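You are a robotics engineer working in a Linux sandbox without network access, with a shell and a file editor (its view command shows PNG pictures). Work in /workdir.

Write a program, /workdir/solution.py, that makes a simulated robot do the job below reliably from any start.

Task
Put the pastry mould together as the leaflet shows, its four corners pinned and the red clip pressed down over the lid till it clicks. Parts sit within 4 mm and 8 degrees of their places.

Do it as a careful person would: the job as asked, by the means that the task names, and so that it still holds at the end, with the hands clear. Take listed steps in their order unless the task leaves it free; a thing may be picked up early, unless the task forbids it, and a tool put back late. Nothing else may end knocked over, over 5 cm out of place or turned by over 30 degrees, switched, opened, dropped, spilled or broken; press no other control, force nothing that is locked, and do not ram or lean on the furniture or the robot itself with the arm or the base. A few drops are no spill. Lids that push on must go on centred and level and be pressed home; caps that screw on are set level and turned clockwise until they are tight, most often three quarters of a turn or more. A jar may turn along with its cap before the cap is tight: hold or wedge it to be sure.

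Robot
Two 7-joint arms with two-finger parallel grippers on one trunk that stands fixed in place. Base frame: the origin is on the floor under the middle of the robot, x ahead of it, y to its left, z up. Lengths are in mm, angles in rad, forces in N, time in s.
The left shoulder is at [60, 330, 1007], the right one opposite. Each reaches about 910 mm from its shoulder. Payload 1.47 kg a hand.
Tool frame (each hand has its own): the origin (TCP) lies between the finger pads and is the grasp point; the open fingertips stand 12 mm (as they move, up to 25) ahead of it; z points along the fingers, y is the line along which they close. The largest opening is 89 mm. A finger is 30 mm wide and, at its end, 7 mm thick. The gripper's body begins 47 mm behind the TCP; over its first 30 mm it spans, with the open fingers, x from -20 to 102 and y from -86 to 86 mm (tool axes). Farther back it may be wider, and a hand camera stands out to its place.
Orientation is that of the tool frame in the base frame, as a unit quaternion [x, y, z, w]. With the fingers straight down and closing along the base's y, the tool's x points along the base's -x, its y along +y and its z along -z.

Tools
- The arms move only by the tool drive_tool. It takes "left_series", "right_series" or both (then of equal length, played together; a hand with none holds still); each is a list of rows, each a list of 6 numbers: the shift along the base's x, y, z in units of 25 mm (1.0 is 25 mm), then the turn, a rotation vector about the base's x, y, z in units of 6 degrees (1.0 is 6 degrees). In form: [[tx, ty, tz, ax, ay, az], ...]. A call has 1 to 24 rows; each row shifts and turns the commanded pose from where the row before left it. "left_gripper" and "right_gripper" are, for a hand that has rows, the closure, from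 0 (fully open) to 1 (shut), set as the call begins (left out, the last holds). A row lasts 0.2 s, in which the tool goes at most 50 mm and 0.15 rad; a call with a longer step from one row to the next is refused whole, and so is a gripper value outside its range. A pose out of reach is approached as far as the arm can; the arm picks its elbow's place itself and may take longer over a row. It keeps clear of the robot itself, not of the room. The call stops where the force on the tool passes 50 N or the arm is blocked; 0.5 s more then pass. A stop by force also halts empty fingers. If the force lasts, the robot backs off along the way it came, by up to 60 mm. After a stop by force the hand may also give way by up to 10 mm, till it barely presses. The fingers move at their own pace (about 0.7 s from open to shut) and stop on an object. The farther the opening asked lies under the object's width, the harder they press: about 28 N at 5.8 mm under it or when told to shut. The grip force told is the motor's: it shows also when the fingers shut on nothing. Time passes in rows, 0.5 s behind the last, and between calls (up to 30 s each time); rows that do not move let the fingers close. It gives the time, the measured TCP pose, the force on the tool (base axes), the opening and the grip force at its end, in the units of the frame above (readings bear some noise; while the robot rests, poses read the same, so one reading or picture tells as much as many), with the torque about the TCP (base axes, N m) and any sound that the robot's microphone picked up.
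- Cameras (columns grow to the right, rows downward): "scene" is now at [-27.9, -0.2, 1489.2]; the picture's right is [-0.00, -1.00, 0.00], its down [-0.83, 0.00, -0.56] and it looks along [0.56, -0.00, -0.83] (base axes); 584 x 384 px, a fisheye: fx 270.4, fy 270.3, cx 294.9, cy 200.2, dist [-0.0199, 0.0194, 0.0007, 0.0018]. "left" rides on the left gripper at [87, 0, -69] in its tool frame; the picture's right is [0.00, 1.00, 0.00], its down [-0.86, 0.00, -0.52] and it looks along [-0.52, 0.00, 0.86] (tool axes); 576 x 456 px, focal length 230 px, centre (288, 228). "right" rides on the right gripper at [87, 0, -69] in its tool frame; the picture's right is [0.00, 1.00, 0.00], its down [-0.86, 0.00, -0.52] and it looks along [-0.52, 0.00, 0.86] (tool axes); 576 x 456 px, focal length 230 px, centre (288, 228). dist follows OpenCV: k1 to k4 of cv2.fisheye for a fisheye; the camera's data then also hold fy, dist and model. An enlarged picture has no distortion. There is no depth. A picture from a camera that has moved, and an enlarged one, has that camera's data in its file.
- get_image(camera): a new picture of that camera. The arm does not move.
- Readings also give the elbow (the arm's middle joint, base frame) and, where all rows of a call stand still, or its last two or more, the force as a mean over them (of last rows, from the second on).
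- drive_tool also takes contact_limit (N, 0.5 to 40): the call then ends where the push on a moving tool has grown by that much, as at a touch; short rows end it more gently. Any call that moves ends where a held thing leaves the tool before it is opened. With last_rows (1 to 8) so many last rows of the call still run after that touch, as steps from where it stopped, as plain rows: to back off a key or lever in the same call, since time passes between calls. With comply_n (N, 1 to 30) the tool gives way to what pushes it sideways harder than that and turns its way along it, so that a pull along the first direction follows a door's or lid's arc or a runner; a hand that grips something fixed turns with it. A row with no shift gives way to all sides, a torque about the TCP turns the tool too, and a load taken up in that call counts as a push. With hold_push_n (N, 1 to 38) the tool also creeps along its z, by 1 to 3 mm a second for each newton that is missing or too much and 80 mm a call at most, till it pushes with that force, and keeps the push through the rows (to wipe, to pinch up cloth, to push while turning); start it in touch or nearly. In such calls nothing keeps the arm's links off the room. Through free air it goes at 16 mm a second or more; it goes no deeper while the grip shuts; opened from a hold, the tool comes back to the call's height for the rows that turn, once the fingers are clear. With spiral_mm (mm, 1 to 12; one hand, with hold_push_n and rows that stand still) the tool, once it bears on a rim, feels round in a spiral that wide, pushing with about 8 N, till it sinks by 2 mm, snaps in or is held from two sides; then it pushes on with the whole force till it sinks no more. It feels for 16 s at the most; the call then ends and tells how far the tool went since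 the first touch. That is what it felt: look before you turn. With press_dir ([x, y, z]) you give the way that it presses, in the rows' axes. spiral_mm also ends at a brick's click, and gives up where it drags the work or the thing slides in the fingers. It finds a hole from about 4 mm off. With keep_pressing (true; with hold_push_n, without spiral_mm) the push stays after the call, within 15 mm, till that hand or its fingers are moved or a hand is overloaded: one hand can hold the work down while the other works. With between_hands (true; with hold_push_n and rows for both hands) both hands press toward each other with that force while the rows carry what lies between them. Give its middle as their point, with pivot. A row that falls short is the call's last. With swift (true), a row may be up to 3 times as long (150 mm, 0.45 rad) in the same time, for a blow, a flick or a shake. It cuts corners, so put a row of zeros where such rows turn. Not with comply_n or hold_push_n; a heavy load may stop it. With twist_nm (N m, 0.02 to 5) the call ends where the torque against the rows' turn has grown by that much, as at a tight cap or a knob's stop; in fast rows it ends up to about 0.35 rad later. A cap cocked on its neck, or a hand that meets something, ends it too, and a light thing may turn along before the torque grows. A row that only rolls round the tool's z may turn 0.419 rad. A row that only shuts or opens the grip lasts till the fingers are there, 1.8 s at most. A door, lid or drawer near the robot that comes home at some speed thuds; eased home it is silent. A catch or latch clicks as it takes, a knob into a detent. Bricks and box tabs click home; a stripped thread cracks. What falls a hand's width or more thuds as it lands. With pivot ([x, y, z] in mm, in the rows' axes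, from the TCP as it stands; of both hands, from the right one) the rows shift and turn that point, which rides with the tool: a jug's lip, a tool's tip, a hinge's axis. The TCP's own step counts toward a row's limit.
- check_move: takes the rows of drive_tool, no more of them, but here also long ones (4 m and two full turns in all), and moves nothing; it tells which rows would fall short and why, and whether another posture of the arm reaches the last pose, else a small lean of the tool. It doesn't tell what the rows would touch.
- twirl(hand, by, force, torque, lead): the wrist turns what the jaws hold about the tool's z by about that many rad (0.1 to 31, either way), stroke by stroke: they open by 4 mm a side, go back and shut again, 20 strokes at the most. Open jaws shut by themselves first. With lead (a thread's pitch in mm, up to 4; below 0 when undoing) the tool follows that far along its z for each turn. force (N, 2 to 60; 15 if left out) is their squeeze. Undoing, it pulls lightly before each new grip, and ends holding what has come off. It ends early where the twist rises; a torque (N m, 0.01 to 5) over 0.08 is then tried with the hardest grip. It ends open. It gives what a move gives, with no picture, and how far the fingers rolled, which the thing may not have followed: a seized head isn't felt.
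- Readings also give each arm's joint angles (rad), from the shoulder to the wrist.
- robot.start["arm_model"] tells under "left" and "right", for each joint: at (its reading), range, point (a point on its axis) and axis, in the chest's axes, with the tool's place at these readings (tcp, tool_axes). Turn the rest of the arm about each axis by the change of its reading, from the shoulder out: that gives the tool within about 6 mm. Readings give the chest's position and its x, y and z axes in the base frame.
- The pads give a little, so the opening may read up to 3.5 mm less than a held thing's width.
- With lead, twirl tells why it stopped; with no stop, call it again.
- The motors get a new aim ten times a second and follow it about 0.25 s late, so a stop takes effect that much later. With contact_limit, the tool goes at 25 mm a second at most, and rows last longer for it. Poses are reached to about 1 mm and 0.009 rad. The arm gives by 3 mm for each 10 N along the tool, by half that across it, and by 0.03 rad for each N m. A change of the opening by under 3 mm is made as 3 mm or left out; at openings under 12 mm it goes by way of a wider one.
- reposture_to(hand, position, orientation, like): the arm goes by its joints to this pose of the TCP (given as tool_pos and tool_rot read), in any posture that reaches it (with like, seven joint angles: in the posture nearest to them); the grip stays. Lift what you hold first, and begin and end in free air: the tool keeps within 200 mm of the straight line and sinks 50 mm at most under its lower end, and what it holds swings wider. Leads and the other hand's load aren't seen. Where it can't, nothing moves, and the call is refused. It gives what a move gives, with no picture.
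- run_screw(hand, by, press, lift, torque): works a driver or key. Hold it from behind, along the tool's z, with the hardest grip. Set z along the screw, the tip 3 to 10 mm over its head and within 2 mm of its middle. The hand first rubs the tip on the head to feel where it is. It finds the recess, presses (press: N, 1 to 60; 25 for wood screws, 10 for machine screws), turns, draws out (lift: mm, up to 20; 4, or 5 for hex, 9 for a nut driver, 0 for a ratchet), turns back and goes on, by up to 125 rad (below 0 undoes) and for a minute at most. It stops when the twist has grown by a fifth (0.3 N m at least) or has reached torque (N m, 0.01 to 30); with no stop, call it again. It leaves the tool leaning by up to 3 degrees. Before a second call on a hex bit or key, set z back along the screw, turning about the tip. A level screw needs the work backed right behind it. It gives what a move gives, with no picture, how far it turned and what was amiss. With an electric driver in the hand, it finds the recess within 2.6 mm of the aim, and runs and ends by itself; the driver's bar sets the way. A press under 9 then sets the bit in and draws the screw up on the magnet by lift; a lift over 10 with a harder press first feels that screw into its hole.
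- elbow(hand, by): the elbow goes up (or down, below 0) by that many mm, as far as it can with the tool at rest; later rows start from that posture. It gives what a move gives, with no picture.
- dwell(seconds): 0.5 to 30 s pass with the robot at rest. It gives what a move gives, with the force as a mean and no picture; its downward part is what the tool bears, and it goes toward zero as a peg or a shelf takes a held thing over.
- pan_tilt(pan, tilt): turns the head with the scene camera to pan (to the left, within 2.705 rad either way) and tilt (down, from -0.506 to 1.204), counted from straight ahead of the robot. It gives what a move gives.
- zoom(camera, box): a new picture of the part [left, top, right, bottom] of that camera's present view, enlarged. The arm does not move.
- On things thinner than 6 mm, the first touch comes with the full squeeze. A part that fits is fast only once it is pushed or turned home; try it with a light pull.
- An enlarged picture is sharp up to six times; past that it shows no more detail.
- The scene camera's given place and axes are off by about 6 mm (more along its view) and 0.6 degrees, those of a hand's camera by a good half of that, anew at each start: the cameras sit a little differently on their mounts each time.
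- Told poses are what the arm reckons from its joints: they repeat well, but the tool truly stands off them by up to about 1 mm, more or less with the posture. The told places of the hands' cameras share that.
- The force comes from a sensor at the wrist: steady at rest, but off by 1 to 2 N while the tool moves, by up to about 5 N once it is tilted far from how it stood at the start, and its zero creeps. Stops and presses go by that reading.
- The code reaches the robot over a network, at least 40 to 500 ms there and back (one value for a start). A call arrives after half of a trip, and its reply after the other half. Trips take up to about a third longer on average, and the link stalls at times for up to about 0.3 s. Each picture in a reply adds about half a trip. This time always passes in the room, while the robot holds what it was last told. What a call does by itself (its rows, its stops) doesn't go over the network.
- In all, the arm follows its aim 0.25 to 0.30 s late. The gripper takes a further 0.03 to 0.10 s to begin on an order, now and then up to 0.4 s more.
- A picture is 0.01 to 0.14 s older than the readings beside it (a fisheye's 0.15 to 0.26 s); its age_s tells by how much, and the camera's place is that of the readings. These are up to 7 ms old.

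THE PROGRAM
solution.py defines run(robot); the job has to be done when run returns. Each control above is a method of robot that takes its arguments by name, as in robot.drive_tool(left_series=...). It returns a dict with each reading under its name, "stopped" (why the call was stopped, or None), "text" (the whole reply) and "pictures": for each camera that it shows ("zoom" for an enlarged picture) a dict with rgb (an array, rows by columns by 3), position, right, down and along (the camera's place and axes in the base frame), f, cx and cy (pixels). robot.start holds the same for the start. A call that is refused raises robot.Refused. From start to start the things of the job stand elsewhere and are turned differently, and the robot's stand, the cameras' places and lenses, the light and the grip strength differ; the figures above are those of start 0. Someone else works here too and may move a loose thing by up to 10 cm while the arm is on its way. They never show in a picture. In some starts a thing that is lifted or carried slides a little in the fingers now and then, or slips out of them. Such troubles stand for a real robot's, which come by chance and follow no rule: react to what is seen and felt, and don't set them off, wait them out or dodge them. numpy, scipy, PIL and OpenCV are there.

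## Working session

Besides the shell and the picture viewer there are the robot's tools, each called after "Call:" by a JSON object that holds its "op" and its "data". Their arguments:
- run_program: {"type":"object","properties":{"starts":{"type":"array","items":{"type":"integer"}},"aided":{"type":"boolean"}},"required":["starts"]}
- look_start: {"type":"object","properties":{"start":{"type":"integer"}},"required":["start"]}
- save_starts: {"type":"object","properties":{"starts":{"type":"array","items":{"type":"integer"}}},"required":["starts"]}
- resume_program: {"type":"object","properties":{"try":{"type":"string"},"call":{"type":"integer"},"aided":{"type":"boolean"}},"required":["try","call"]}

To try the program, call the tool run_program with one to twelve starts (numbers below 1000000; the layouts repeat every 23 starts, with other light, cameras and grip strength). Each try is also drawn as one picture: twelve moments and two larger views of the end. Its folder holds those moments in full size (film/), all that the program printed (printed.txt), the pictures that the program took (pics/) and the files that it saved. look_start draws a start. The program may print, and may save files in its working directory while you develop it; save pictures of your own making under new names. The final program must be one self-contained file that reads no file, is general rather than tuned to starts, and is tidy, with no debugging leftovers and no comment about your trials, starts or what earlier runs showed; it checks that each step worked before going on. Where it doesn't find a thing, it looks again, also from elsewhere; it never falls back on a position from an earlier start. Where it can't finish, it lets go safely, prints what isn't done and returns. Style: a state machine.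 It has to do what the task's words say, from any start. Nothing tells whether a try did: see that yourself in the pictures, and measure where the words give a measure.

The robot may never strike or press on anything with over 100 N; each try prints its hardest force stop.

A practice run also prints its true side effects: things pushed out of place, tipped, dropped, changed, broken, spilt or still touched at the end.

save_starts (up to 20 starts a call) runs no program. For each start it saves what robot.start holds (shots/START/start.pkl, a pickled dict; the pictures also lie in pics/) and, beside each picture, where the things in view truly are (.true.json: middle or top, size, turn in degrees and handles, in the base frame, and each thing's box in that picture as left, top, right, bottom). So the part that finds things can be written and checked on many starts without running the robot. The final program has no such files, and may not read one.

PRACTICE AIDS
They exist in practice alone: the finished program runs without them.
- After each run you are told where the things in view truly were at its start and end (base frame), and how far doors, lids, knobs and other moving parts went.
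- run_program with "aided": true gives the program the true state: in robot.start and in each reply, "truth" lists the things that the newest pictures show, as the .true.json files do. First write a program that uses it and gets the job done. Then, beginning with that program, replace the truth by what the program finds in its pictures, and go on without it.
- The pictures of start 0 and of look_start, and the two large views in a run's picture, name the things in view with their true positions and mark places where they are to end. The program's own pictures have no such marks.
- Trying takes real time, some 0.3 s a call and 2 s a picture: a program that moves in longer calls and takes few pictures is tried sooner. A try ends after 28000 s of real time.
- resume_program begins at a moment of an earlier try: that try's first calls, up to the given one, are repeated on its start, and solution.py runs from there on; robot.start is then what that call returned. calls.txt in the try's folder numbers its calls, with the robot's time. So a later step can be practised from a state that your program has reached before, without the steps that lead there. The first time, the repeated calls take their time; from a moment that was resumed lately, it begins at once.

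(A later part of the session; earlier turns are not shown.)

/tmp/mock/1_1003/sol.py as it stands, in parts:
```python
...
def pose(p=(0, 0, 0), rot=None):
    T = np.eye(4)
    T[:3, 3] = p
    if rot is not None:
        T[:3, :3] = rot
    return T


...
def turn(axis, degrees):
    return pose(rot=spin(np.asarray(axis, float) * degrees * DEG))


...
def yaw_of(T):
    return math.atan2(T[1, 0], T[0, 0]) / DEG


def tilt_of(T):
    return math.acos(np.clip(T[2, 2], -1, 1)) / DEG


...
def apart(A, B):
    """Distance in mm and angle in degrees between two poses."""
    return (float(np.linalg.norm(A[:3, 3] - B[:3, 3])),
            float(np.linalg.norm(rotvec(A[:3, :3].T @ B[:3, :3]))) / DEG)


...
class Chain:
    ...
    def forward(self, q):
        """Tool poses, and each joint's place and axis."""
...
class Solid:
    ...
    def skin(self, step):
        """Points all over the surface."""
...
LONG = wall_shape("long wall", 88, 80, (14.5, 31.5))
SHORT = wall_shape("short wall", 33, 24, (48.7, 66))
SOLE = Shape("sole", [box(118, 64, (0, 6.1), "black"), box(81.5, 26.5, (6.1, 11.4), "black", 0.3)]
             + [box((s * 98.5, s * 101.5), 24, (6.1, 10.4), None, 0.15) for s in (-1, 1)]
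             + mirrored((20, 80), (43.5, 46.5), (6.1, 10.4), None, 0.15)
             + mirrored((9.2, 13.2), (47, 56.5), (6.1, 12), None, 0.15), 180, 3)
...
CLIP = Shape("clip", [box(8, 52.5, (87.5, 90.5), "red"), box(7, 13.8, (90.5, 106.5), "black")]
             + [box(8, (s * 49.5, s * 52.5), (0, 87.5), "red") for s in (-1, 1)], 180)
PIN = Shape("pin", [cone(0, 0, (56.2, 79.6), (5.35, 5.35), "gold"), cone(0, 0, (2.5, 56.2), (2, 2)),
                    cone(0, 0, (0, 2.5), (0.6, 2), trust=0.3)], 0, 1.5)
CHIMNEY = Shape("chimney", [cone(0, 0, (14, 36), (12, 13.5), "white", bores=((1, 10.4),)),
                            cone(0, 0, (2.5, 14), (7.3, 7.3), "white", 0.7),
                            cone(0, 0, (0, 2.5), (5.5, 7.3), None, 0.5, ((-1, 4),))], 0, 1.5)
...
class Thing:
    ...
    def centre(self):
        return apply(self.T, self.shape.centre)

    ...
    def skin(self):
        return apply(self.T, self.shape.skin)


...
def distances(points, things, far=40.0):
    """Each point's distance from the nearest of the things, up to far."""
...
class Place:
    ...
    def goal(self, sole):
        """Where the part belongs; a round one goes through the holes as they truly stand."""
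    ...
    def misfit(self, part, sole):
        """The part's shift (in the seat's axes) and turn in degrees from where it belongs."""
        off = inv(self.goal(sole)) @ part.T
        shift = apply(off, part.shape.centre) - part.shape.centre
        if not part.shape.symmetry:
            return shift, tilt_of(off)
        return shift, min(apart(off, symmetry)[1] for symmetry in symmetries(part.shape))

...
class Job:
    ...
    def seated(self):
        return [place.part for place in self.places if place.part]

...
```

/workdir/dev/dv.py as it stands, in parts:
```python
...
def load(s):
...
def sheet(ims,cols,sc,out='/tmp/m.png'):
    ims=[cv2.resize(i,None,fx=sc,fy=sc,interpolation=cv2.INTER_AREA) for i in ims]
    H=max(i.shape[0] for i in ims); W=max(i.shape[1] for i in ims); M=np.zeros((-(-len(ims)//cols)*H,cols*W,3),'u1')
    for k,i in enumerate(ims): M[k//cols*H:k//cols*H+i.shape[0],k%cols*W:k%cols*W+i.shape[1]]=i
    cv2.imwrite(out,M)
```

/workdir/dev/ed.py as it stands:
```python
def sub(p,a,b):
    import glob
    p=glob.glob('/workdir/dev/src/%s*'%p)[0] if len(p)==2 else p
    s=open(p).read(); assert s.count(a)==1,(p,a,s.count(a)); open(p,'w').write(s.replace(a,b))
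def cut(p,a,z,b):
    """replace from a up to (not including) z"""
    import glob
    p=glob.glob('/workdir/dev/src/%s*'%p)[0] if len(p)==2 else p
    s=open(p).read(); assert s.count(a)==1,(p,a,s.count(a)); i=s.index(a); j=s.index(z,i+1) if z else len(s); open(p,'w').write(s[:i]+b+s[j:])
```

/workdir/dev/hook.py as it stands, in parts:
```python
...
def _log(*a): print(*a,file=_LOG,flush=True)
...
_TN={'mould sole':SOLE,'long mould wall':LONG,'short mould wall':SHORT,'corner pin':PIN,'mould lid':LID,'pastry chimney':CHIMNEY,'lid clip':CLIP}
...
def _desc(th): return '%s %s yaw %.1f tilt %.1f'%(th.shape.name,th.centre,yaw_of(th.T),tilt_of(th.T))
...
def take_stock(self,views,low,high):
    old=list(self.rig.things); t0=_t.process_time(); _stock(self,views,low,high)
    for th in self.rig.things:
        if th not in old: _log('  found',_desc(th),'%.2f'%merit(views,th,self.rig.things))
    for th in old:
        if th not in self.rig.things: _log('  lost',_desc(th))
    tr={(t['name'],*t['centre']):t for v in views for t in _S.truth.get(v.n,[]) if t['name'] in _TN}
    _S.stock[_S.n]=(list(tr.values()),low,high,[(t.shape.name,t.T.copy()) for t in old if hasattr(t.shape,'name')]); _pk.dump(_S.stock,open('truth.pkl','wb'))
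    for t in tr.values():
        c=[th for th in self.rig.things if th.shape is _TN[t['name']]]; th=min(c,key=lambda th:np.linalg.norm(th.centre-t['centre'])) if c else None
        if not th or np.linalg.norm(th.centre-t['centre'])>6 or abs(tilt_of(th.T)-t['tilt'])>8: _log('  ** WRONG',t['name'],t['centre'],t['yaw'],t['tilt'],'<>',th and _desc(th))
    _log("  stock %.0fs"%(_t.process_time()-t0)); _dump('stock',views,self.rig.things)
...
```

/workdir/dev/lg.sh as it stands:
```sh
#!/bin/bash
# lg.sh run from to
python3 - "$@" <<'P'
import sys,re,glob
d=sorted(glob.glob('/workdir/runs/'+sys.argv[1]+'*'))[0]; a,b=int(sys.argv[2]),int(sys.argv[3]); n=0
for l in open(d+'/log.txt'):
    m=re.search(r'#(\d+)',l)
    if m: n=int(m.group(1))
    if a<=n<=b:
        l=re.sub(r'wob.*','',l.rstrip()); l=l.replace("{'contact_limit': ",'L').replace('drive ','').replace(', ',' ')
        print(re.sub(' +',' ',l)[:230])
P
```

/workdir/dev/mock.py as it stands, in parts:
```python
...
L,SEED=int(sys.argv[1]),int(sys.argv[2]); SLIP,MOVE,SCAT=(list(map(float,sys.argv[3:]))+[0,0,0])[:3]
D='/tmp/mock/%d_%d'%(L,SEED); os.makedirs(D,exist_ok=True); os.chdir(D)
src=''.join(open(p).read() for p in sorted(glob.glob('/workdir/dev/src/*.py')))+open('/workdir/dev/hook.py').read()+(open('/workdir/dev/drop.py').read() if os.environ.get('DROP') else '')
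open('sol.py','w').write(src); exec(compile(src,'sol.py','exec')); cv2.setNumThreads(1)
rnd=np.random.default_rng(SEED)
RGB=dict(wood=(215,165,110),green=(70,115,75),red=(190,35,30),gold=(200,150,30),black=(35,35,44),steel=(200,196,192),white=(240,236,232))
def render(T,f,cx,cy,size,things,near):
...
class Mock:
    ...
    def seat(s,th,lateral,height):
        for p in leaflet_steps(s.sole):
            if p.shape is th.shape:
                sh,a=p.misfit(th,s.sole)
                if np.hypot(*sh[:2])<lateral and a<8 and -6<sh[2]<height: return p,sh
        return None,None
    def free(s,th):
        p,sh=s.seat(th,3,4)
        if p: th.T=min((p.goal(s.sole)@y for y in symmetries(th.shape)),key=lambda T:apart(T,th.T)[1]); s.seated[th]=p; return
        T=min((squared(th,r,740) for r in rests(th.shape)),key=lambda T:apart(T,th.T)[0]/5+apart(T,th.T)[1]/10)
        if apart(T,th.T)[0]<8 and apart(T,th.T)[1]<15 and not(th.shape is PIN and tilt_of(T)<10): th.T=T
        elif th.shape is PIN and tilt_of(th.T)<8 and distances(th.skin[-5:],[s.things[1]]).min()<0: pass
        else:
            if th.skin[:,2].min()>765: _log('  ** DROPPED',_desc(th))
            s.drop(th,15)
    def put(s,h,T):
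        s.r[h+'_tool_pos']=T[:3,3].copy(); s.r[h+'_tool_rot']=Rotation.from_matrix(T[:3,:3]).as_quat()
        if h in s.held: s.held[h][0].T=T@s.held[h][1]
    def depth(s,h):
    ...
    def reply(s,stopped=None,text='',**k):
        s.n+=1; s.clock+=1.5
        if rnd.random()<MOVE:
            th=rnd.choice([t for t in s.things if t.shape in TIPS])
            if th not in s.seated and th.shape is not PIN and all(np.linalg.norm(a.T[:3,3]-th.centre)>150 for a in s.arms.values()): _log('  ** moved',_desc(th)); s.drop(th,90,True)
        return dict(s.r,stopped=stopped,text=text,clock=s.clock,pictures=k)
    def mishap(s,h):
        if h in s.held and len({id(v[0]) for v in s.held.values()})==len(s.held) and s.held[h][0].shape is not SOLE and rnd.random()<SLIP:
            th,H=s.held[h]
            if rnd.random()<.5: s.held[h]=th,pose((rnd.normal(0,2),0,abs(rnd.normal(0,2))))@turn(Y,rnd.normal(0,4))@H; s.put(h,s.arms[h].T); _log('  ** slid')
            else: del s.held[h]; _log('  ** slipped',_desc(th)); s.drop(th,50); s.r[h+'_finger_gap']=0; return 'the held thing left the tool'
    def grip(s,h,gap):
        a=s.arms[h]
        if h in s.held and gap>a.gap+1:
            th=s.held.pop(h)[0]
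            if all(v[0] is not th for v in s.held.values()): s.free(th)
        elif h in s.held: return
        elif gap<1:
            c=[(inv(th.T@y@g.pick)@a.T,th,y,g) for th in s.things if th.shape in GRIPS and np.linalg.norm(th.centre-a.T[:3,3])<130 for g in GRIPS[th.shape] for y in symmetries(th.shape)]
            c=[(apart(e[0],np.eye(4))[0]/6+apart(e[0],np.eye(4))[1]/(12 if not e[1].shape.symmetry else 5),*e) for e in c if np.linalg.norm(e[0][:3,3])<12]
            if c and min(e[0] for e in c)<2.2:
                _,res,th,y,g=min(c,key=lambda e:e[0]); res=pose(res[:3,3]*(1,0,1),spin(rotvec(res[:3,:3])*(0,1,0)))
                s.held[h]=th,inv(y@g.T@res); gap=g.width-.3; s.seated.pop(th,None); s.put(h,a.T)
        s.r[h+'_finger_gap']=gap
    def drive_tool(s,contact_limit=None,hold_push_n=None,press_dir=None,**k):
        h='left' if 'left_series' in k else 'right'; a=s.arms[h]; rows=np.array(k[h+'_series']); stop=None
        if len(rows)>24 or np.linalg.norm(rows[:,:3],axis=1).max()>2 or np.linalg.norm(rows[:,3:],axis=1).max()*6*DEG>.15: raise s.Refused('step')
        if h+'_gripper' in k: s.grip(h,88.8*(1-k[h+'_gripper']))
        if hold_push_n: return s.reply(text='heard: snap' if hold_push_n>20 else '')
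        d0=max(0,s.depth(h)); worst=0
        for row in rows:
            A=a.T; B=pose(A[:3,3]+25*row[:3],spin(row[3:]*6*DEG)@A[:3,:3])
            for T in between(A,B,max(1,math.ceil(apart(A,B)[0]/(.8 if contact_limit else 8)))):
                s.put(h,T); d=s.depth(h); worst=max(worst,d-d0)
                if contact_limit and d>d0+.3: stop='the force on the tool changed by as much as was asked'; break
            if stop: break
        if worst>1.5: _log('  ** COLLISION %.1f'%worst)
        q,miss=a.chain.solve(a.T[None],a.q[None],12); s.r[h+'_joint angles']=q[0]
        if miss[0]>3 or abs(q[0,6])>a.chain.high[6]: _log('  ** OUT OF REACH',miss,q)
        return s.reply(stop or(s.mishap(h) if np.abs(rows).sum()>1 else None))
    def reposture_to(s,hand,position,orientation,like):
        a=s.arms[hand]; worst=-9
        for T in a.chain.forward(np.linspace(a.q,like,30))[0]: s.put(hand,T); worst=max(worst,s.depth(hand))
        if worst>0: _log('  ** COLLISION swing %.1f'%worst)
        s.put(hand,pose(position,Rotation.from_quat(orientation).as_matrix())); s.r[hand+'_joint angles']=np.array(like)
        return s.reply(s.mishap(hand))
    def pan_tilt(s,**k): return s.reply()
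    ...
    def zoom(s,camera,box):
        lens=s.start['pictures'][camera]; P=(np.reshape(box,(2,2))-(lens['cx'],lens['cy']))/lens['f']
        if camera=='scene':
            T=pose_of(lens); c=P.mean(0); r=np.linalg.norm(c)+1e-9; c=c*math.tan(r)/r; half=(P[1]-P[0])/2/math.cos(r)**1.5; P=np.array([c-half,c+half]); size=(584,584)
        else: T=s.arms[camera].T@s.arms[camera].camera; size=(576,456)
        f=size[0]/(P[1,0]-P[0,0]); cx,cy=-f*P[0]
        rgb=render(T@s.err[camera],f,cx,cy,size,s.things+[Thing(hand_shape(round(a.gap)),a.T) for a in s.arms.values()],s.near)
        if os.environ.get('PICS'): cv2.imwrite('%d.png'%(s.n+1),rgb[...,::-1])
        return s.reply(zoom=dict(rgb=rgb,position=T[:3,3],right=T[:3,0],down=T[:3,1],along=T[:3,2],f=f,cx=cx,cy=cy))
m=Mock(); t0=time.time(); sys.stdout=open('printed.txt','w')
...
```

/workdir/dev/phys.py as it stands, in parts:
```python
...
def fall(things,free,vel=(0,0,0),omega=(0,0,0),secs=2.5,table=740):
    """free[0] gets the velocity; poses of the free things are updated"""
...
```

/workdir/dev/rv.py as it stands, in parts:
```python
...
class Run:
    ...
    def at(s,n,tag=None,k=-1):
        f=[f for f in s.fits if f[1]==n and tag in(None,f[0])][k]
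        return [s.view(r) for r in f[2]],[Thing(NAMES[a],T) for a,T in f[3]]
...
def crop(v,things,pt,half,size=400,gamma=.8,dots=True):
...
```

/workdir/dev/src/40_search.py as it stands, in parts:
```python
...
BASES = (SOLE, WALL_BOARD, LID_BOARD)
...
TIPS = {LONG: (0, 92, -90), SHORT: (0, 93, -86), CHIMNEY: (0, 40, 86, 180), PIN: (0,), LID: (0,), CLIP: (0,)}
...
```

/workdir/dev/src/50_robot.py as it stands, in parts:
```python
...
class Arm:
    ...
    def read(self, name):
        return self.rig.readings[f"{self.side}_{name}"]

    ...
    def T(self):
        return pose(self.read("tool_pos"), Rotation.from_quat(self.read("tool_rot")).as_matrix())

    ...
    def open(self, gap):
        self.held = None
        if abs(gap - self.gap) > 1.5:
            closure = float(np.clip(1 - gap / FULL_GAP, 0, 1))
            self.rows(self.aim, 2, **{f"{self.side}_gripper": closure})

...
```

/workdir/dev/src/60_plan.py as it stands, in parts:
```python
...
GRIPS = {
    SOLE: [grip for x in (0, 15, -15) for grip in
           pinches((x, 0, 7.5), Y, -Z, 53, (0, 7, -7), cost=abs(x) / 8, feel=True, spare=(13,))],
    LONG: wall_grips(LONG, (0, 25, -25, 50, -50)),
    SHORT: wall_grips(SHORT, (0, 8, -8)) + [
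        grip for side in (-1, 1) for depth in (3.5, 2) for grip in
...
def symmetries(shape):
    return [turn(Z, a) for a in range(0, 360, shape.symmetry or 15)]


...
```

```bash
cd /workdir; bash dev/lg.sh 023_start1002 39 46 | cut -c1-150;  bash dev/lg.sh 023_start1002 65 75 | cut -c1-150; grep -n "WRONG" runs/023*/log.txt | wc -l; cat > /tmp/v.py <<'EOF'
exec(open('/workdir/dev/dv.py').read()); exec(open('/workdir/dev/rv.py').read())
r=Run('023_start47'); vs,ths=r.at(128,'gauge'); w=min([t for t in ths if t.shape is LONG],key=lambda t:-t.centre[2])
ims=[]
for v in vs:
    v.mount.error=v.fitted
    ims+=[crop(v,[w],w.centre,120,420)]
for v in vs:
    v.mount.error=v.fitted
    ims+=[crop(v,[w],w.centre,120,420,dots=False)]
sheet(ims,3,1)
EOF
python3 /tmp/v.py
```

```text
== grasp #39 sole
 #40 89s l n1 [599.1 148.5 815.8] F [0.4 0.4 -0.3] gap 66.0
 #41 92s l n8 L5.0} [599.0 148.3 777.7] F [0.3 0.5 0.3] gap 66.0
 #42 95s l n11 L5.0} [599.2 148.0 766.7] F [0.0 0.6 1.3] gap 66.0 TOUCH
 #43 96s l n1 [598.1 148.1 769.7] F [0.5 0.2 -0.2] gap 66.0
 #44 98s l n2 [598.8 148.3 769.5] F [0.6 0.2 -0.3] gap 53.6
 #45 99s l n5 [598.2 148.4 797.0] F [0.1 0.5 -9.8] gap 53.6
== carry #45 sole
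== set_down #45 sole
 route [(1 False) (9 False) (1 False)] h 68
 #46 102s l n7 [412.1 64.8 816.1] F [0.5 0.4 -9.2] gap 53.6
 ** forced drop 7/9 sole [412.1 64.9 791.8] yaw -90.0 tilt 0.3
 #65 136s l n1 [413.0 65.3 839.5] F [0.6 0.4 0.4] gap 66.0
 confirm sole [412.8 64. 745.6] yaw 89.9 tilt 0.0 moved 1.2 0.3 0.53 True
== grasp #67 sole
 #68 138s l n1 [412.9 64.1 814.6] F [0.2 0.5 0.0] gap 66.0
 #69 141s l n8 L5.0} [412.7 64.3 777.2] F [0.3 0.3 -0.1] gap 66.0
 #70 143s l n11 L5.0} [413.7 64.2 773.4] F [0.2 0.8 2.7] gap 66.0 TOUCH
 #71 144s l n1 [412.4 64.2 775.4] F [0.7 0.4 0.1] gap 66.0
 #72 146s l n2 [412.9 64.5 776.3] F [0.3 0.5 0.3] gap 0.0
 #73 147s l n2 [413.3 64.4 777.0] F [1.5 0.6 2.3] gap 10.8
!! TROUBLE the left hand did not close rightly on the sole
== recover #73 sole
 #74 149s l n2 [412.4 64.3 776.8] F [-0.4 1.4 4.1] gap 13.6
 #75 151s l n6 [412.0 64.2 846.5] F [0.7 0.7 -0.3] gap 13.6
== seek #75 sole
18
```

View /tmp/m.png

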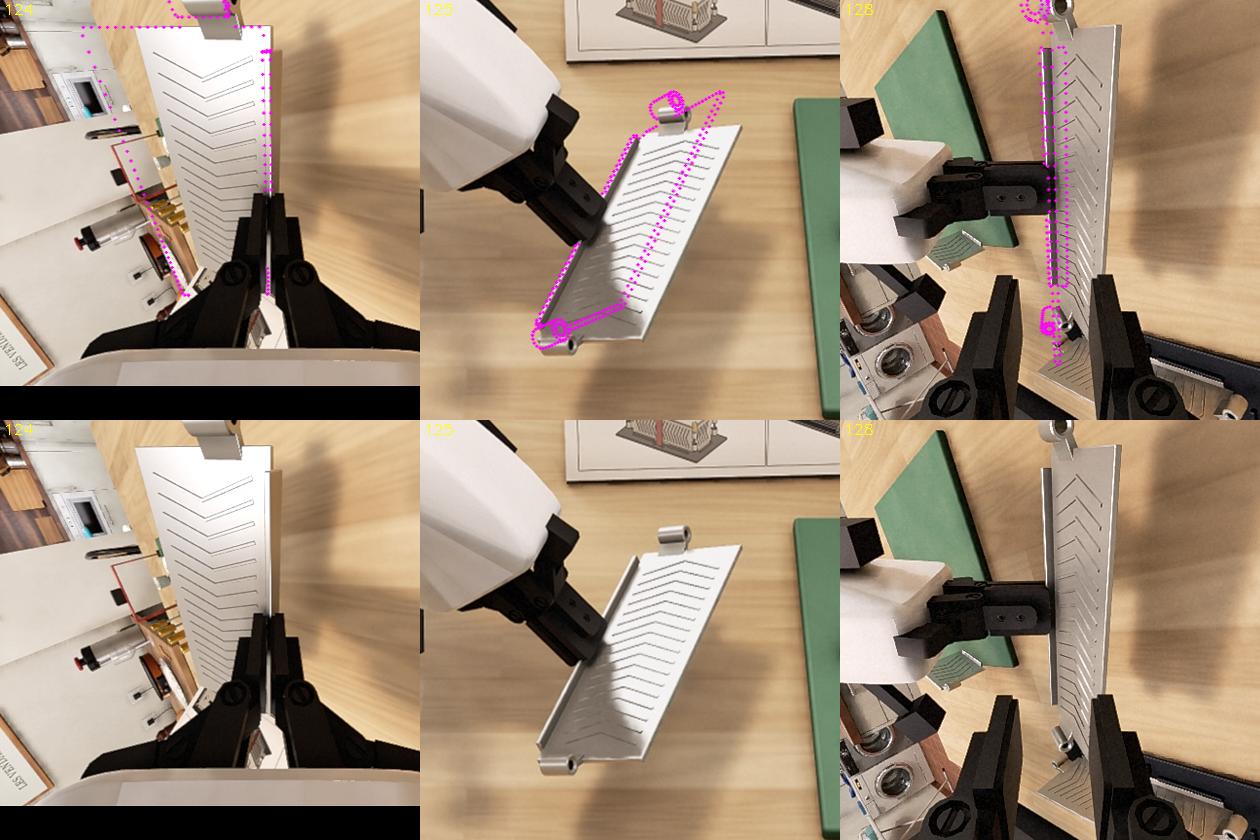

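```bash
cd /workdir; grep -h "WRONG" runs/023*/log.txt | cut -c1-170; python3 - <<'EOF'
import pickle
s=pickle.load(open('/workdir/runs/023_start1002/truth.pkl','rb'))
for n in list(s)[:3]: print(n,[(t['centre'],t['yaw'],t['tilt']) for t in s[n][0] if t['name']=='mould sole'])
EOF
grep -h -A12 "== hand_over" runs/02[03]*/log.txt | grep gauge | awk '{for(i=1;i<=NF;i++) if($i=="m") printf "%s ",$(i+1)}'; cat > /tmp/v.py <<'EOF'
exec(open('/workdir/dev/dv.py').read()); exec(open('/workdir/dev/rv.py').read())
r=Run('023_start1002'); vs,ths=r.at(67,'confirm'); w=[t for t in ths if t.shape is SOLE][0]
ims=[]
for v in vs:
    v.mount.error=v.fitted
    ims+=[crop(v,[w],w.centre,140,330,gamma=.5)]
sheet(ims,4,1)
EOF
python3 /tmp/v.py
```

```text
  ** WRONG mould lid [685.0, -29.0, 763.0] -89.0 180 <> lid [683.8 -28.3 765.1] yaw -88.6 tilt 157.0
  ** WRONG long mould wall [391.0, 40.0, 783.0] -90.0 9 <> long wall [383.5  39.4 781.8] yaw 89.6 tilt 4.4
  ** WRONG long mould wall [391.0, 41.0, 783.0] -91.0 9 <> long wall [383.5  39.4 781.8] yaw 89.6 tilt 4.4
  ** WRONG long mould wall [363.0, 40.0, 761.0] -89.0 90 <> long wall [383.5  39.4 781.8] yaw 89.6 tilt 4.4
  ** WRONG long mould wall [363.0, 33.0, 756.0] -89.0 90 <> long wall [383.5  39.4 781.8] yaw 89.6 tilt 4.4
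  ** WRONG short mould wall [357.0, 163.0, 750.0] 2.0 92 <> short wall [361.1 133.1 782.4] yaw -0.1 tilt 0.0
  ** WRONG pastry chimney [358.0, 115.0, 828.0] -14.0 20 <> chimney [360.1 117.5 824.1] yaw -90.3 tilt 0.1
  ** WRONG lid clip [362.0, 73.0, 798.0] -89.0 31 <> clip [360.2  40.7 800.6] yaw 89.8 tilt 0.2
  ** WRONG pastry chimney [358.0, 115.0, 828.0] -14.0 20 <> chimney [359.3 117.1 823.7] yaw -90.3 tilt 6.2
  ** WRONG lid clip [362.0, 73.0, 798.0] -89.0 31 <> None
  ** WRONG pastry chimney [358.0, 115.0, 828.0] -14.0 20 <> chimney [358.8 117.8 824. ] yaw -90.4 tilt 7.1
  ** WRONG lid clip [362.0, 73.0, 798.0] -89.0 31 <> None
  ** WRONG mould lid [294.0, -259.0, 751.0] 38.0 180 <> lid [ 298.1 -262.5  747.9] yaw -141.5 tilt 172.1
  ** WRONG lid clip [230.0, -213.0, 748.0] 30.0 90 <> None
  ** WRONG lid clip [295.0, -176.0, 748.0] 27.0 90 <> clip [380.4  40.1 800.3] yaw 89.6 tilt 0.2
  ** WRONG lid clip [295.0, -176.0, 748.0] 27.0 90 <> None
  ** WRONG pastry chimney [440.0, -266.0, 752.0] -40.0 86 <> chimney [380.3 100.8 823.8] yaw -89.8 tilt 0.0
  ** WRONG pastry chimney [440.0, -266.0, 752.0] -40.0 86 <> chimney [380.9 100.6 823.7] yaw -89.8 tilt 0.1
30 [([599.0, 149.0, 746.0], -89.0, 0)]
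58 [([413.0, 65.0, 750.0], -90.0, 4)]
86 [([408.0, 65.0, 746.0], -90.0, 0)]
0.65 0.60 0.69 0.68 0.72 0.69 0.51 0.62 0.72 0.70 0.73 0.74 0.34 0.42 0.50 0.52 0.64 0.68 0.67 0.65 0.66 0.68 0.72 0.70 0.64 0.68 0.69 0.70 0.65 0.56 0.73 0.64 0.77 0.66 0.50 0.19 0.68 0.63 0.74 0.72 0.74 0.53 0.48 0.70 0.63 0.61 0.61 0.61 0.75 0.65 0.77 0.71 0.59 0.58 0.64 0.59 0.53 0.56 0.58 0.64 0.58 0.57 0.58 0.60 0.25 0.25 0.68 0.74 
```

View /tmp/m.png

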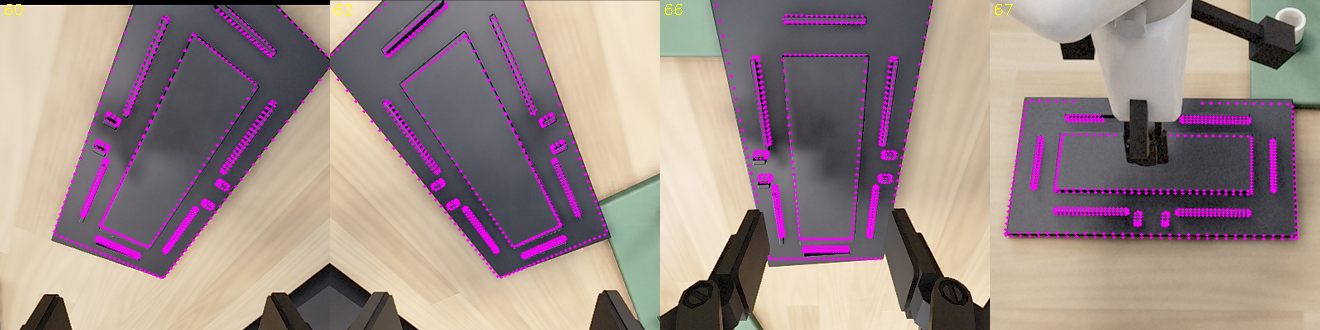

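```bash
cd /workdir; for d in runs/01[789]* runs/02*; do [ -f $d/log.txt ] && { s=$(grep -B400 -E "TROUBLE the .* slipped out" $d/log.txt | awk '/^== /{st=$2" "$3} /TROUBLE the .* slipped out/{ if(st!~/put_away/ && st!=last) printf "[%s %s %s] ",st,$4,$5; last=st}'); [ -n "$s" ] && echo "$(basename $d) $s"; }; done | cut -c1-220; python3 dev/sum.py 023_start300 0 | grep -v "slipped (forced)" | cut -c1-170
```

```text
018_start10 [set_down #44 sole slipped] [insert #172 short wall] 
019_start9 [hand_over #124 long wall] [insert #221 short wall] 
020_start38 [insert #172 short wall] [hand_over #200 short wall] [hand_over #229 short wall] 
020_start47 [grasp #118 long wall] [insert #385 lid slipped] 
022_start1002 [set_down #45 sole slipped] [insert #193 long wall] [insert #235 long wall] [hand_over #316 long wall] [insert #463 short wall] [hand_over #521 short wall] 
022_start2001 [grasp #324 pin slipped] 
022_start3003 [set_down #45 sole slipped] [grasp #169 short wall] 
023_start1002 [grasp #268 short wall] 
023_start1003 [insert #297 long wall] 
023_start1005 [grasp #196 short wall] [hand_over #276 short wall] 
023_start1007 [set_down #101 sole slipped] 
##### 023_start3000
#30  plan sole [601 161 746 ] 90 tilt 0 left w 53 gap 66 feel True lean 0 0 0.2s
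== insert #198 lid   ** forced drop 4/15 lid [623.  -57.7 865.8] yaw 90.2 tilt 0.3
  lost pin [614.9 -92.7 791.8] yaw 0.0 tilt 0.0
== seek #202 lid   ** WRONG mould lid [685.0, -29.0, 763.0] -89.0 180 <> lid [683.8 -28.3 765.1] yaw -88.6 tilt 157.0
#212  plan pin [614 -48 792] -0 tilt 0 left w 11 gap 31 lean 45 5 aside True 1.5s
== insert #274 lid   ** forced drop 19/57 lid [533.3  94.5 882.6] yaw -5.0 tilt 65.9
== insert #297 lid   ** forced drop 21/26 lid [394.3  47.5 849.7] yaw 70.4 tilt 1.6
  lost long wall [396.6  39.9 782.4] yaw -90.6 tilt 0.6
  lost short wall [358.8 -51.1 782.4] yaw 179.8 tilt 0.3
== seek #300 lid   ** WRONG long mould wall [391.0, 40.0, 783.0] -90.0 9 <> long wall [383.5  39.4 781.8] yaw 89.6 tilt 4.4
#310  plan short wall [358 139 787] -0 tilt 0 left w 3 gap 25 lean 0 0 aside True 0.3s
== seek #328 short wall   ** WRONG long mould wall [391.0, 41.0, 783.0] -91.0 9 <> long wall [383.5  39.4 781.8] yaw 89.6 tilt 4.4
#338  plan lid [438 46 758 ] 85 tilt 9 left w 10 gap 32 lean 10 0 aside True 0.3s
== set_down #349 lid   ** forced drop 5/17 lid [578.7  65.7 837.2] yaw 86.5 tilt 6.6
== seek #352 lid   ** WRONG long mould wall [363.0, 40.0, 761.0] -89.0 90 <> long wall [383.5  39.4 781.8] yaw 89.6 tilt 4.4
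#362  plan short wall [357 -79 749] -177 tilt 86 left w 17 gap 31 skew 10 lean 6 10 aside True 2.7s
== seek #399 short wall   ** WRONG long mould wall [363.0, 33.0, 756.0] -89.0 90 <> long wall [383.5  39.4 781.8] yaw 89.6 tilt 4.4
== approach #409 long wall !! TROUBLE the long wall is not where it was
  lost long wall [383.5  39.4 781.8] yaw 89.6 tilt 4.4
== insert #433 long wall !! TROUBLE the long wall met something over its place
#456  plan long wall [362 33 756] -89 tilt 91 left w 3 gap 15 feel True lean 1 4 1.0s
== insert #612 clip   ** forced drop 7/29 clip [ 540.1 -134.4  880.3] yaw -46.9 tilt 0.3
  lost chimney [ 518.3 -172.2  770.3] yaw -0.0 tilt 0.0
== insert #657 clip   ** forced drop 21/24 clip [360.1  14.  908.3] yaw 97.3 tilt 5.9
== insert #710 chimney   ** forced drop 16/20 chimney [478.9 115.2 843.2] yaw 89.6 tilt 0.2
== insert #783 chimney   ** forced drop 8/27 chimney [ 360.4 -160.4  844. ] yaw -92.7 tilt 76.5
== insert #828 chimney !! TROUBLE the long wall has left its place
== seek #840 chimney   ** WRONG short mould wall [357.0, 163.0, 750.0] 2.0 92 <> short wall [361.1 133.1 782.4] yaw -0.1 tilt 0.0
== seek #840 chimney   ** WRONG pastry chimney [358.0, 115.0, 828.0] -14.0 20 <> chimney [360.1 117.5 824.1] yaw -90.3 tilt 0.1
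== seek #840 chimney   ** WRONG lid clip [362.0, 73.0, 798.0] -89.0 31 <> clip [360.2  40.7 800.6] yaw 89.8 tilt 0.2
#851  plan chimney [360 117 824] -90 tilt 0 left w 26 gap 46 lean 0 0 aside True 0.3s
== approach #851 chimney !! TROUBLE the chimney is not where it was
  lost short wall [361.1 133.1 782.4] yaw -0.1 tilt 0.0
  lost clip [360.2  40.7 800.6] yaw 89.8 tilt 0.2
== seek #856 chimney   ** WRONG pastry chimney [358.0, 115.0, 828.0] -14.0 20 <> chimney [359.3 117.1 823.7] yaw -90.3 tilt 6.2
== seek #856 chimney   ** WRONG lid clip [362.0, 73.0, 798.0] -89.0 31 <> None
== survey #866 chimney   ** WRONG pastry chimney [358.0, 115.0, 828.0] -14.0 20 <> chimney [358.8 117.8 824. ] yaw -90.4 tilt 7.1
== survey #866 chimney   ** WRONG lid clip [362.0, 73.0, 798.0] -89.0 31 <> None
  >> Not done: short wall, lid, clip, chimney, chimney
##### 023_start3004
#32  plan sole [589 46 746 ] 90 tilt 0 left w 53 gap 66 feel True lean 0 0 0.2s
== insert #203 lid   ** forced drop 5/16 lid [ 634.  -109.9  862.2] yaw -89.7 tilt 0.4
== hand_over #232 lid !! TROUBLE reposture_to was refused: it found no way there; nothing moved
  lost lid [ 360.1 -220.6  839.5] yaw -129.3 tilt 94.3
== grasp #271 lid !! TROUBLE the right hand did not close rightly on the lid
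== seek #277 lid   ** WRONG mould lid [294.0, -259.0, 751.0] 38.0 180 <> lid [ 298.1 -262.5  747.9] yaw -141.5 tilt 172.1
== grasp #298 lid !! TROUBLE the left hand did not close rightly on the lid
  lost lid [ 297.8 -261.3  750.3] yaw -141.7 tilt 172.7
== hand_over #329 lid   ** forced drop 24/25 lid [574.8 -16.2 894.5] yaw 60.6 tilt 104.0
== insert #378 lid   ** forced drop 21/28 lid [448.2  49.5 871.2] yaw -89.0 tilt 27.4
== insert #449 clip   ** forced drop 5/18 clip [ 565.7 -180.9  910. ] yaw -90.0 tilt 0.3
== seek #452 clip   ** WRONG lid clip [230.0, -213.0, 748.0] 30.0 90 <> None
== hand_over #503 clip   ** forced drop 15/22 clip [ 318.5 -217.9  871.3] yaw 161.4 tilt 52.3
== insert #572 chimney   ** forced drop 11/61 chimney [ 559.3 -136.5  842.6] yaw 118.8 tilt 0.1
#586  plan lid [382 41 822] 90 tilt 0 left w 63 gap 79 lean 0 1 aside True 0.3s
== grasp #592 lid !! TROUBLE the lid is stuck
== put_away #597 lid   ** forced drop 13/15 lid [ 353.5 -150.1  842.8] yaw 12.1 tilt 0.2
  lost short wall [380.7 -51.3 782.1] yaw -179.2 tilt 0.1
== seek #602 lid   ** WRONG lid clip [295.0, -176.0, 748.0] 27.0 90 <> clip [380.4  40.1 800.3] yaw 89.6 tilt 0.2
#611  plan clip [380 40 800] 89 tilt 0 left w 27 gap 49 lean 0 0 aside True 0.1s
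== approach #611 clip !! TROUBLE the clip is not where it was
  lost clip [380.4  40.1 800.3] yaw 89.6 tilt 0.2
== seek #616 clip   ** WRONG lid clip [295.0, -176.0, 748.0] 27.0 90 <> None
#653  plan short wall [380 -77 751] -179 tilt 91 left w 3 gap 15 feel True lean 1 4 1.4s
== hand_over #840 chimney !! TROUBLE the right hand did not close rightly on the chimney
  lost chimney [579.6  -0.  762.6] yaw -130.0 tilt 42.5
== insert #884 chimney   ** forced drop 27/31 chimney [406.4 -21.5 867.7] yaw 103.0 tilt 16.0
== seek #888 chimney   ** WRONG pastry chimney [440.0, -266.0, 752.0] -40.0 86 <> chimney [380.3 100.8 823.8] yaw -89.8 tilt 0.0
== choose #898 chimney !! TROUBLE no hand can take the chimney
  lost chimney [358.  139.  757.3] yaw -90.6 tilt 26.2
== seek #898 chimney   ** WRONG pastry chimney [440.0, -266.0, 752.0] -40.0 86 <> chimney [380.9 100.6 823.7] yaw -89.8 tilt 0.1
  >> Not done: chimney
```

```bash
cd /workdir; cat > /tmp/e.py <<'EOF'
exec(open('/workdir/dev/ed.py').read())
M='/workdir/dev/mock.py'
sub(M,"rnd=np.random.default_rng(SEED)\n","rnd=np.random.default_rng(SEED); exec(open('/workdir/dev/phys.py').read())\nONLY=[globals()[n] for n in os.environ.get('ONLY','').split(',') if n]; MAXSLIP=int(os.environ.get('MAXSLIP',4))\n")
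cut(M,"    def free(s,th):","    def put(s,h,T):","""    def tumble(s,th,vel=(0,0,0),omega=(0,0,0)):
        pinned=any(t.shape in(PIN,CLIP) for t in s.seated); held=[v[0] for v in s.held.values()]; s.seated.pop(th,None)
        def movable(t):
            if t is th or t in held or t.shape not in TIPS or np.linalg.norm(t.centre-th.centre)>300: return False
            if t in s.seated: return t.shape in(LONG,SHORT) and not pinned
            return distances(t.skin,[b for b in s.things if b.shape in BASES]).min()>-1.5
        free=[th]+[t for t in s.things if movable(t)]; before=[t.T.copy() for t in free]; fall(s.things,free,vel,omega)
        for t,B in zip(free,before):
            if t is not th and max(apart(B,t.T))<3: t.T=B; continue
            p=t is not s.sole and s.seat(t,2.2,1.5)[0]
            if p and p.misfit(t,s.sole)[1]<2: s.seated[t]=p
            else: s.seated.pop(t,None)
            if t is not th or np.any(vel) or max(apart(B,t.T))>6: _log('  ** now',_desc(t))
    def free(s,th):
        p,sh=s.seat(th,3,4)
        if p: th.T=min((p.goal(s.sole)@y for y in symmetries(th.shape)),key=lambda T:apart(T,th.T)[1]); s.seated[th]=p; return
        if th.shape is PIN and tilt_of(th.T)<8 and distances(th.skin[-5:],[s.things[1]]).min()<0: return
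        if th.skin[:,2].min()>765: _log('  ** DROPPED',_desc(th))
        s.tumble(th)
""")
cut(M,"    def mishap(s,h):","    def grip(s,h,gap):","""    slips=0
    def mishap(s,h,step,vel):
        if h in s.held and len({id(v[0]) for v in s.held.values()})==len(s.held) and s.slips<MAXSLIP and s.held[h][0].shape in(ONLY or GRIPS) and rnd.random()<SLIP*step/500:
            th,H=s.held[h]
            if th.shape is PIN and distances(th.skin,[s.things[1]]+list(s.seated)).min()<0 or th.shape is CHIMNEY and distances(th.skin,[s.things[1]]+list(s.seated)).min()<0: return
            if rnd.random()<.3 and th.shape is not SOLE: s.held[h]=th,pose((rnd.normal(0,2),0,abs(rnd.normal(0,2))))@turn(Y,rnd.normal(0,4))@H; s.put(h,s.arms[h].T); _log('  ** slid')
            else: del s.held[h]; s.slips+=1; _log('  ** slipped',_desc(th)); s.tumble(th,vel+rnd.normal(0,20,3),rnd.normal(0,1.5,3)); s.r[h+'_finger_gap']=0; return 'the held thing left the tool'
""")
sub(M,"""                if contact_limit and d>d0+.3: stop='the force on the tool changed by as much as was asked'; break
            if stop: break
""","""                if contact_limit and d>d0+.3: stop='the force on the tool changed by as much as was asked'; break
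            stop=stop or s.mishap(h,apart(A,B)[0],125*row[:3]*(.2 if contact_limit else 1))
            if stop: break
""")
sub(M,"return s.reply(stop or(s.mishap(h) if np.abs(rows).sum()>1 else None))","return s.reply(stop)")
sub(M,"        for T in a.chain.forward(np.linspace(a.q,like,30))[0]: s.put(hand,T); worst=max(worst,s.depth(hand))\n",
"        stop=None\n        for T in a.chain.forward(np.linspace(a.q,like,30))[0]: d=T[:3,3]-a.T[:3,3]; s.put(hand,T); worst=max(worst,s.depth(hand)); stop=stop or s.mishap(hand,np.linalg.norm(d),d*10)\n")
sub(M,"return s.reply(s.mishap(hand))","return s.reply(stop)")
sub(M,"        return s.reply(zoom=dict(","        s.r['truth']=[dict(name=next(k for k,v in _TN.items() if v is t.shape),centre=t.centre.round().tolist(),yaw=round(yaw_of(t.T)),tilt=round(tilt_of(t.T)),T=t.T.copy()) for t in s.things if t.shape in GRIPS]\n        return s.reply(zoom=dict(")
sub(M,"if os.environ.get('PICS'): cv2.imwrite","if os.environ.get('PICS'): cv2.imwrite")
sub('/workdir/dev/hook.py',"        c=[th for th in self.rig.things if th.shape is _TN[t['name']]];","        if not((np.array(t['centre'][:2])>low)&(np.array(t['centre'][:2])<high)).all(): continue\n        c=[th for th in self.rig.things if th.shape is _TN[t['name']]];")
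EOF
python3 /tmp/e.py; export OMP_NUM_THREADS=1; (ONLY=SOLE,LONG,SHORT timeout 560 python3 dev/mock.py 6 1 0.8 &  timeout 560 python3 dev/mock.py 9 1 0.3; wait); python3 dev/sum.py m6_1 0 | cut -c1-170;  python3 dev/sum.py m9_1 0 | cut -c1-170
```

```text
##### 6_1
#29  plan sole [611 64 746 ] 87 tilt 0 left w 53 gap 66 feel True lean 0 0 0.1s
== insert #88 long wall   ** slipped long wall [494.8 177.2 859.9] yaw -20.1 tilt 0.0
== insert #88 long wall   ** now long wall [491.7 169.4 775. ] yaw -12.9 tilt 0.0
== insert #88 long wall !! TROUBLE the long wall slipped out of the left hand
#121  plan long wall [773 261 749] -99 tilt 90 left w 3 gap 15 feel True lean 0 4 0.6s
== hand_over #135 long wall   ** slipped long wall [722.1 190.9 867.1] yaw -17.3 tilt 108.4
== hand_over #135 long wall   ** now long wall [686.5 111.8 747. ] yaw -19.3 tilt 94.7
== hand_over #135 long wall   ** now short wall [588.5 262.8 758. ] yaw -84.8 tilt 94.7
== hand_over #135 long wall !! TROUBLE the long wall slipped out of the left hand
  lost short wall [636.  268.3 785. ] yaw -77.6 tilt 0.0
#146  plan long wall [686 111 745 ] -19 tilt 94 left w 3 gap 15 feel True lean 4 4 0.8s
== hand_over #161 long wall   ** slipped long wall [639.5  62.2 852.6] yaw -21.0 tilt 66.6
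== hand_over #161 long wall   ** now long wall [629.8  50.6 747. ] yaw -23.0 tilt 94.7
== hand_over #161 long wall !! TROUBLE the long wall slipped out of the left hand
#174  plan long wall [630 50 746] -23 tilt 92 left w 3 gap 15 feel True lean 2 4 0.9s
== insert #225 short wall   ** slipped short wall [635.7 335.6 860. ] yaw 108.2 tilt 0.0
== insert #225 short wall   ** now short wall [608.8 275.1 764.2] yaw 155.0 tilt 89.6
== insert #225 short wall !! TROUBLE the short wall slipped out of the left hand
== grasp #245 short wall !! TROUBLE the short wall is stuck
== put_away #250 short wall   ** now short wall [613.  272.9 764.2] yaw 163.6 tilt 89.6
== grasp #273 short wall !! TROUBLE the short wall is stuck
== grasp #301 short wall !! TROUBLE the short wall is stuck
== grasp #329 short wall !! TROUBLE the short wall is stuck
== grasp #357 short wall !! TROUBLE the short wall is stuck
== grasp #385 short wall !! TROUBLE the short wall is stuck
== grasp #413 short wall !! TROUBLE the short wall is stuck
  >> Not done: short wall, short wall, pin, pin, pin, pin, lid, clip, chimney, chimney MOCK seated 2/12 calls 433 127s
##### 9_1
#29  plan sole [588 148 746 ] 90 tilt 0 left w 53 gap 66 feel True lean 0 0 0.1s
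== insert #87 long wall   ** slipped long wall [442.3 187.  859.9] yaw -14.0 tilt 0.0
== insert #87 long wall   ** now long wall [441. 172. 775.] yaw -7.5 tilt 0.0
== insert #87 long wall !! TROUBLE the long wall slipped out of the left hand
#120  plan long wall [801 308 753] 91 tilt 84 left w 3 gap 15 feel True lean 6 4 0.6s
== hand_over #134 long wall   ** slipped long wall [734.7 251.3 859.4] yaw 159.9 tilt 100.9
== hand_over #134 long wall   ** now long wall [697.9 215.9 747. ] yaw -160.4 tilt 94.7
== hand_over #134 long wall   ** now short wall [670.  226.3 753.2] yaw 141.8 tilt 80.9
== hand_over #134 long wall !! TROUBLE the long wall slipped out of the left hand
  lost short wall [671.3 314.8 787.1] yaw -93.3 tilt 0.0
#147  plan long wall [698 216 746] -160 tilt 92 left w 3 gap 15 feel True lean 2 5 0.8s
== grasp #156 long wall !! TROUBLE the long wall is stuck
== put_away #162 long wall   ** now short wall [652.5 241.9 750.7] yaw 136.5 tilt 82.4
  lost short wall [670.5 226.7 751.3] yaw 142.0 tilt 81.4
#176  plan long wall [699 213 746] -158 tilt 92 left w 3 gap 15 feel True lean 2 4 0.7s
== grasp #185 long wall !! TROUBLE the long wall is stuck
== put_away #191 long wall   ** now short wall [653.2 247.5 750.4] yaw 145.6 tilt 82.5
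#205  plan long wall [700 213 746] -159 tilt 92 left w 3 gap 15 feel True lean 2 4 0.7s
== grasp #214 long wall !! TROUBLE the long wall is stuck
#234  plan long wall [700 213 746] -159 tilt 92 left w 3 gap 15 feel True lean 2 4 0.7s
== grasp #243 long wall !! TROUBLE the long wall is stuck
#263  plan long wall [700 213 746] -159 tilt 92 left w 3 gap 15 feel True lean 2 4 0.7s
== grasp #272 long wall !! TROUBLE the long wall is stuck
#292  plan long wall [700 214 746] -159 tilt 92 left w 3 gap 15 feel True lean 2 4 0.7s
== grasp #301 long wall !! TROUBLE the long wall is stuck
#321  plan long wall [700 214 746] -159 tilt 92 left w 3 gap 15 feel True lean 2 4 0.7s
== grasp #330 long wall !! TROUBLE the long wall is stuck
  >> Not done: long wall, short wall, short wall, pin, pin, pin, pin, lid, clip, chimney, chimney MOCK seated 1/12 calls 351 88s
```

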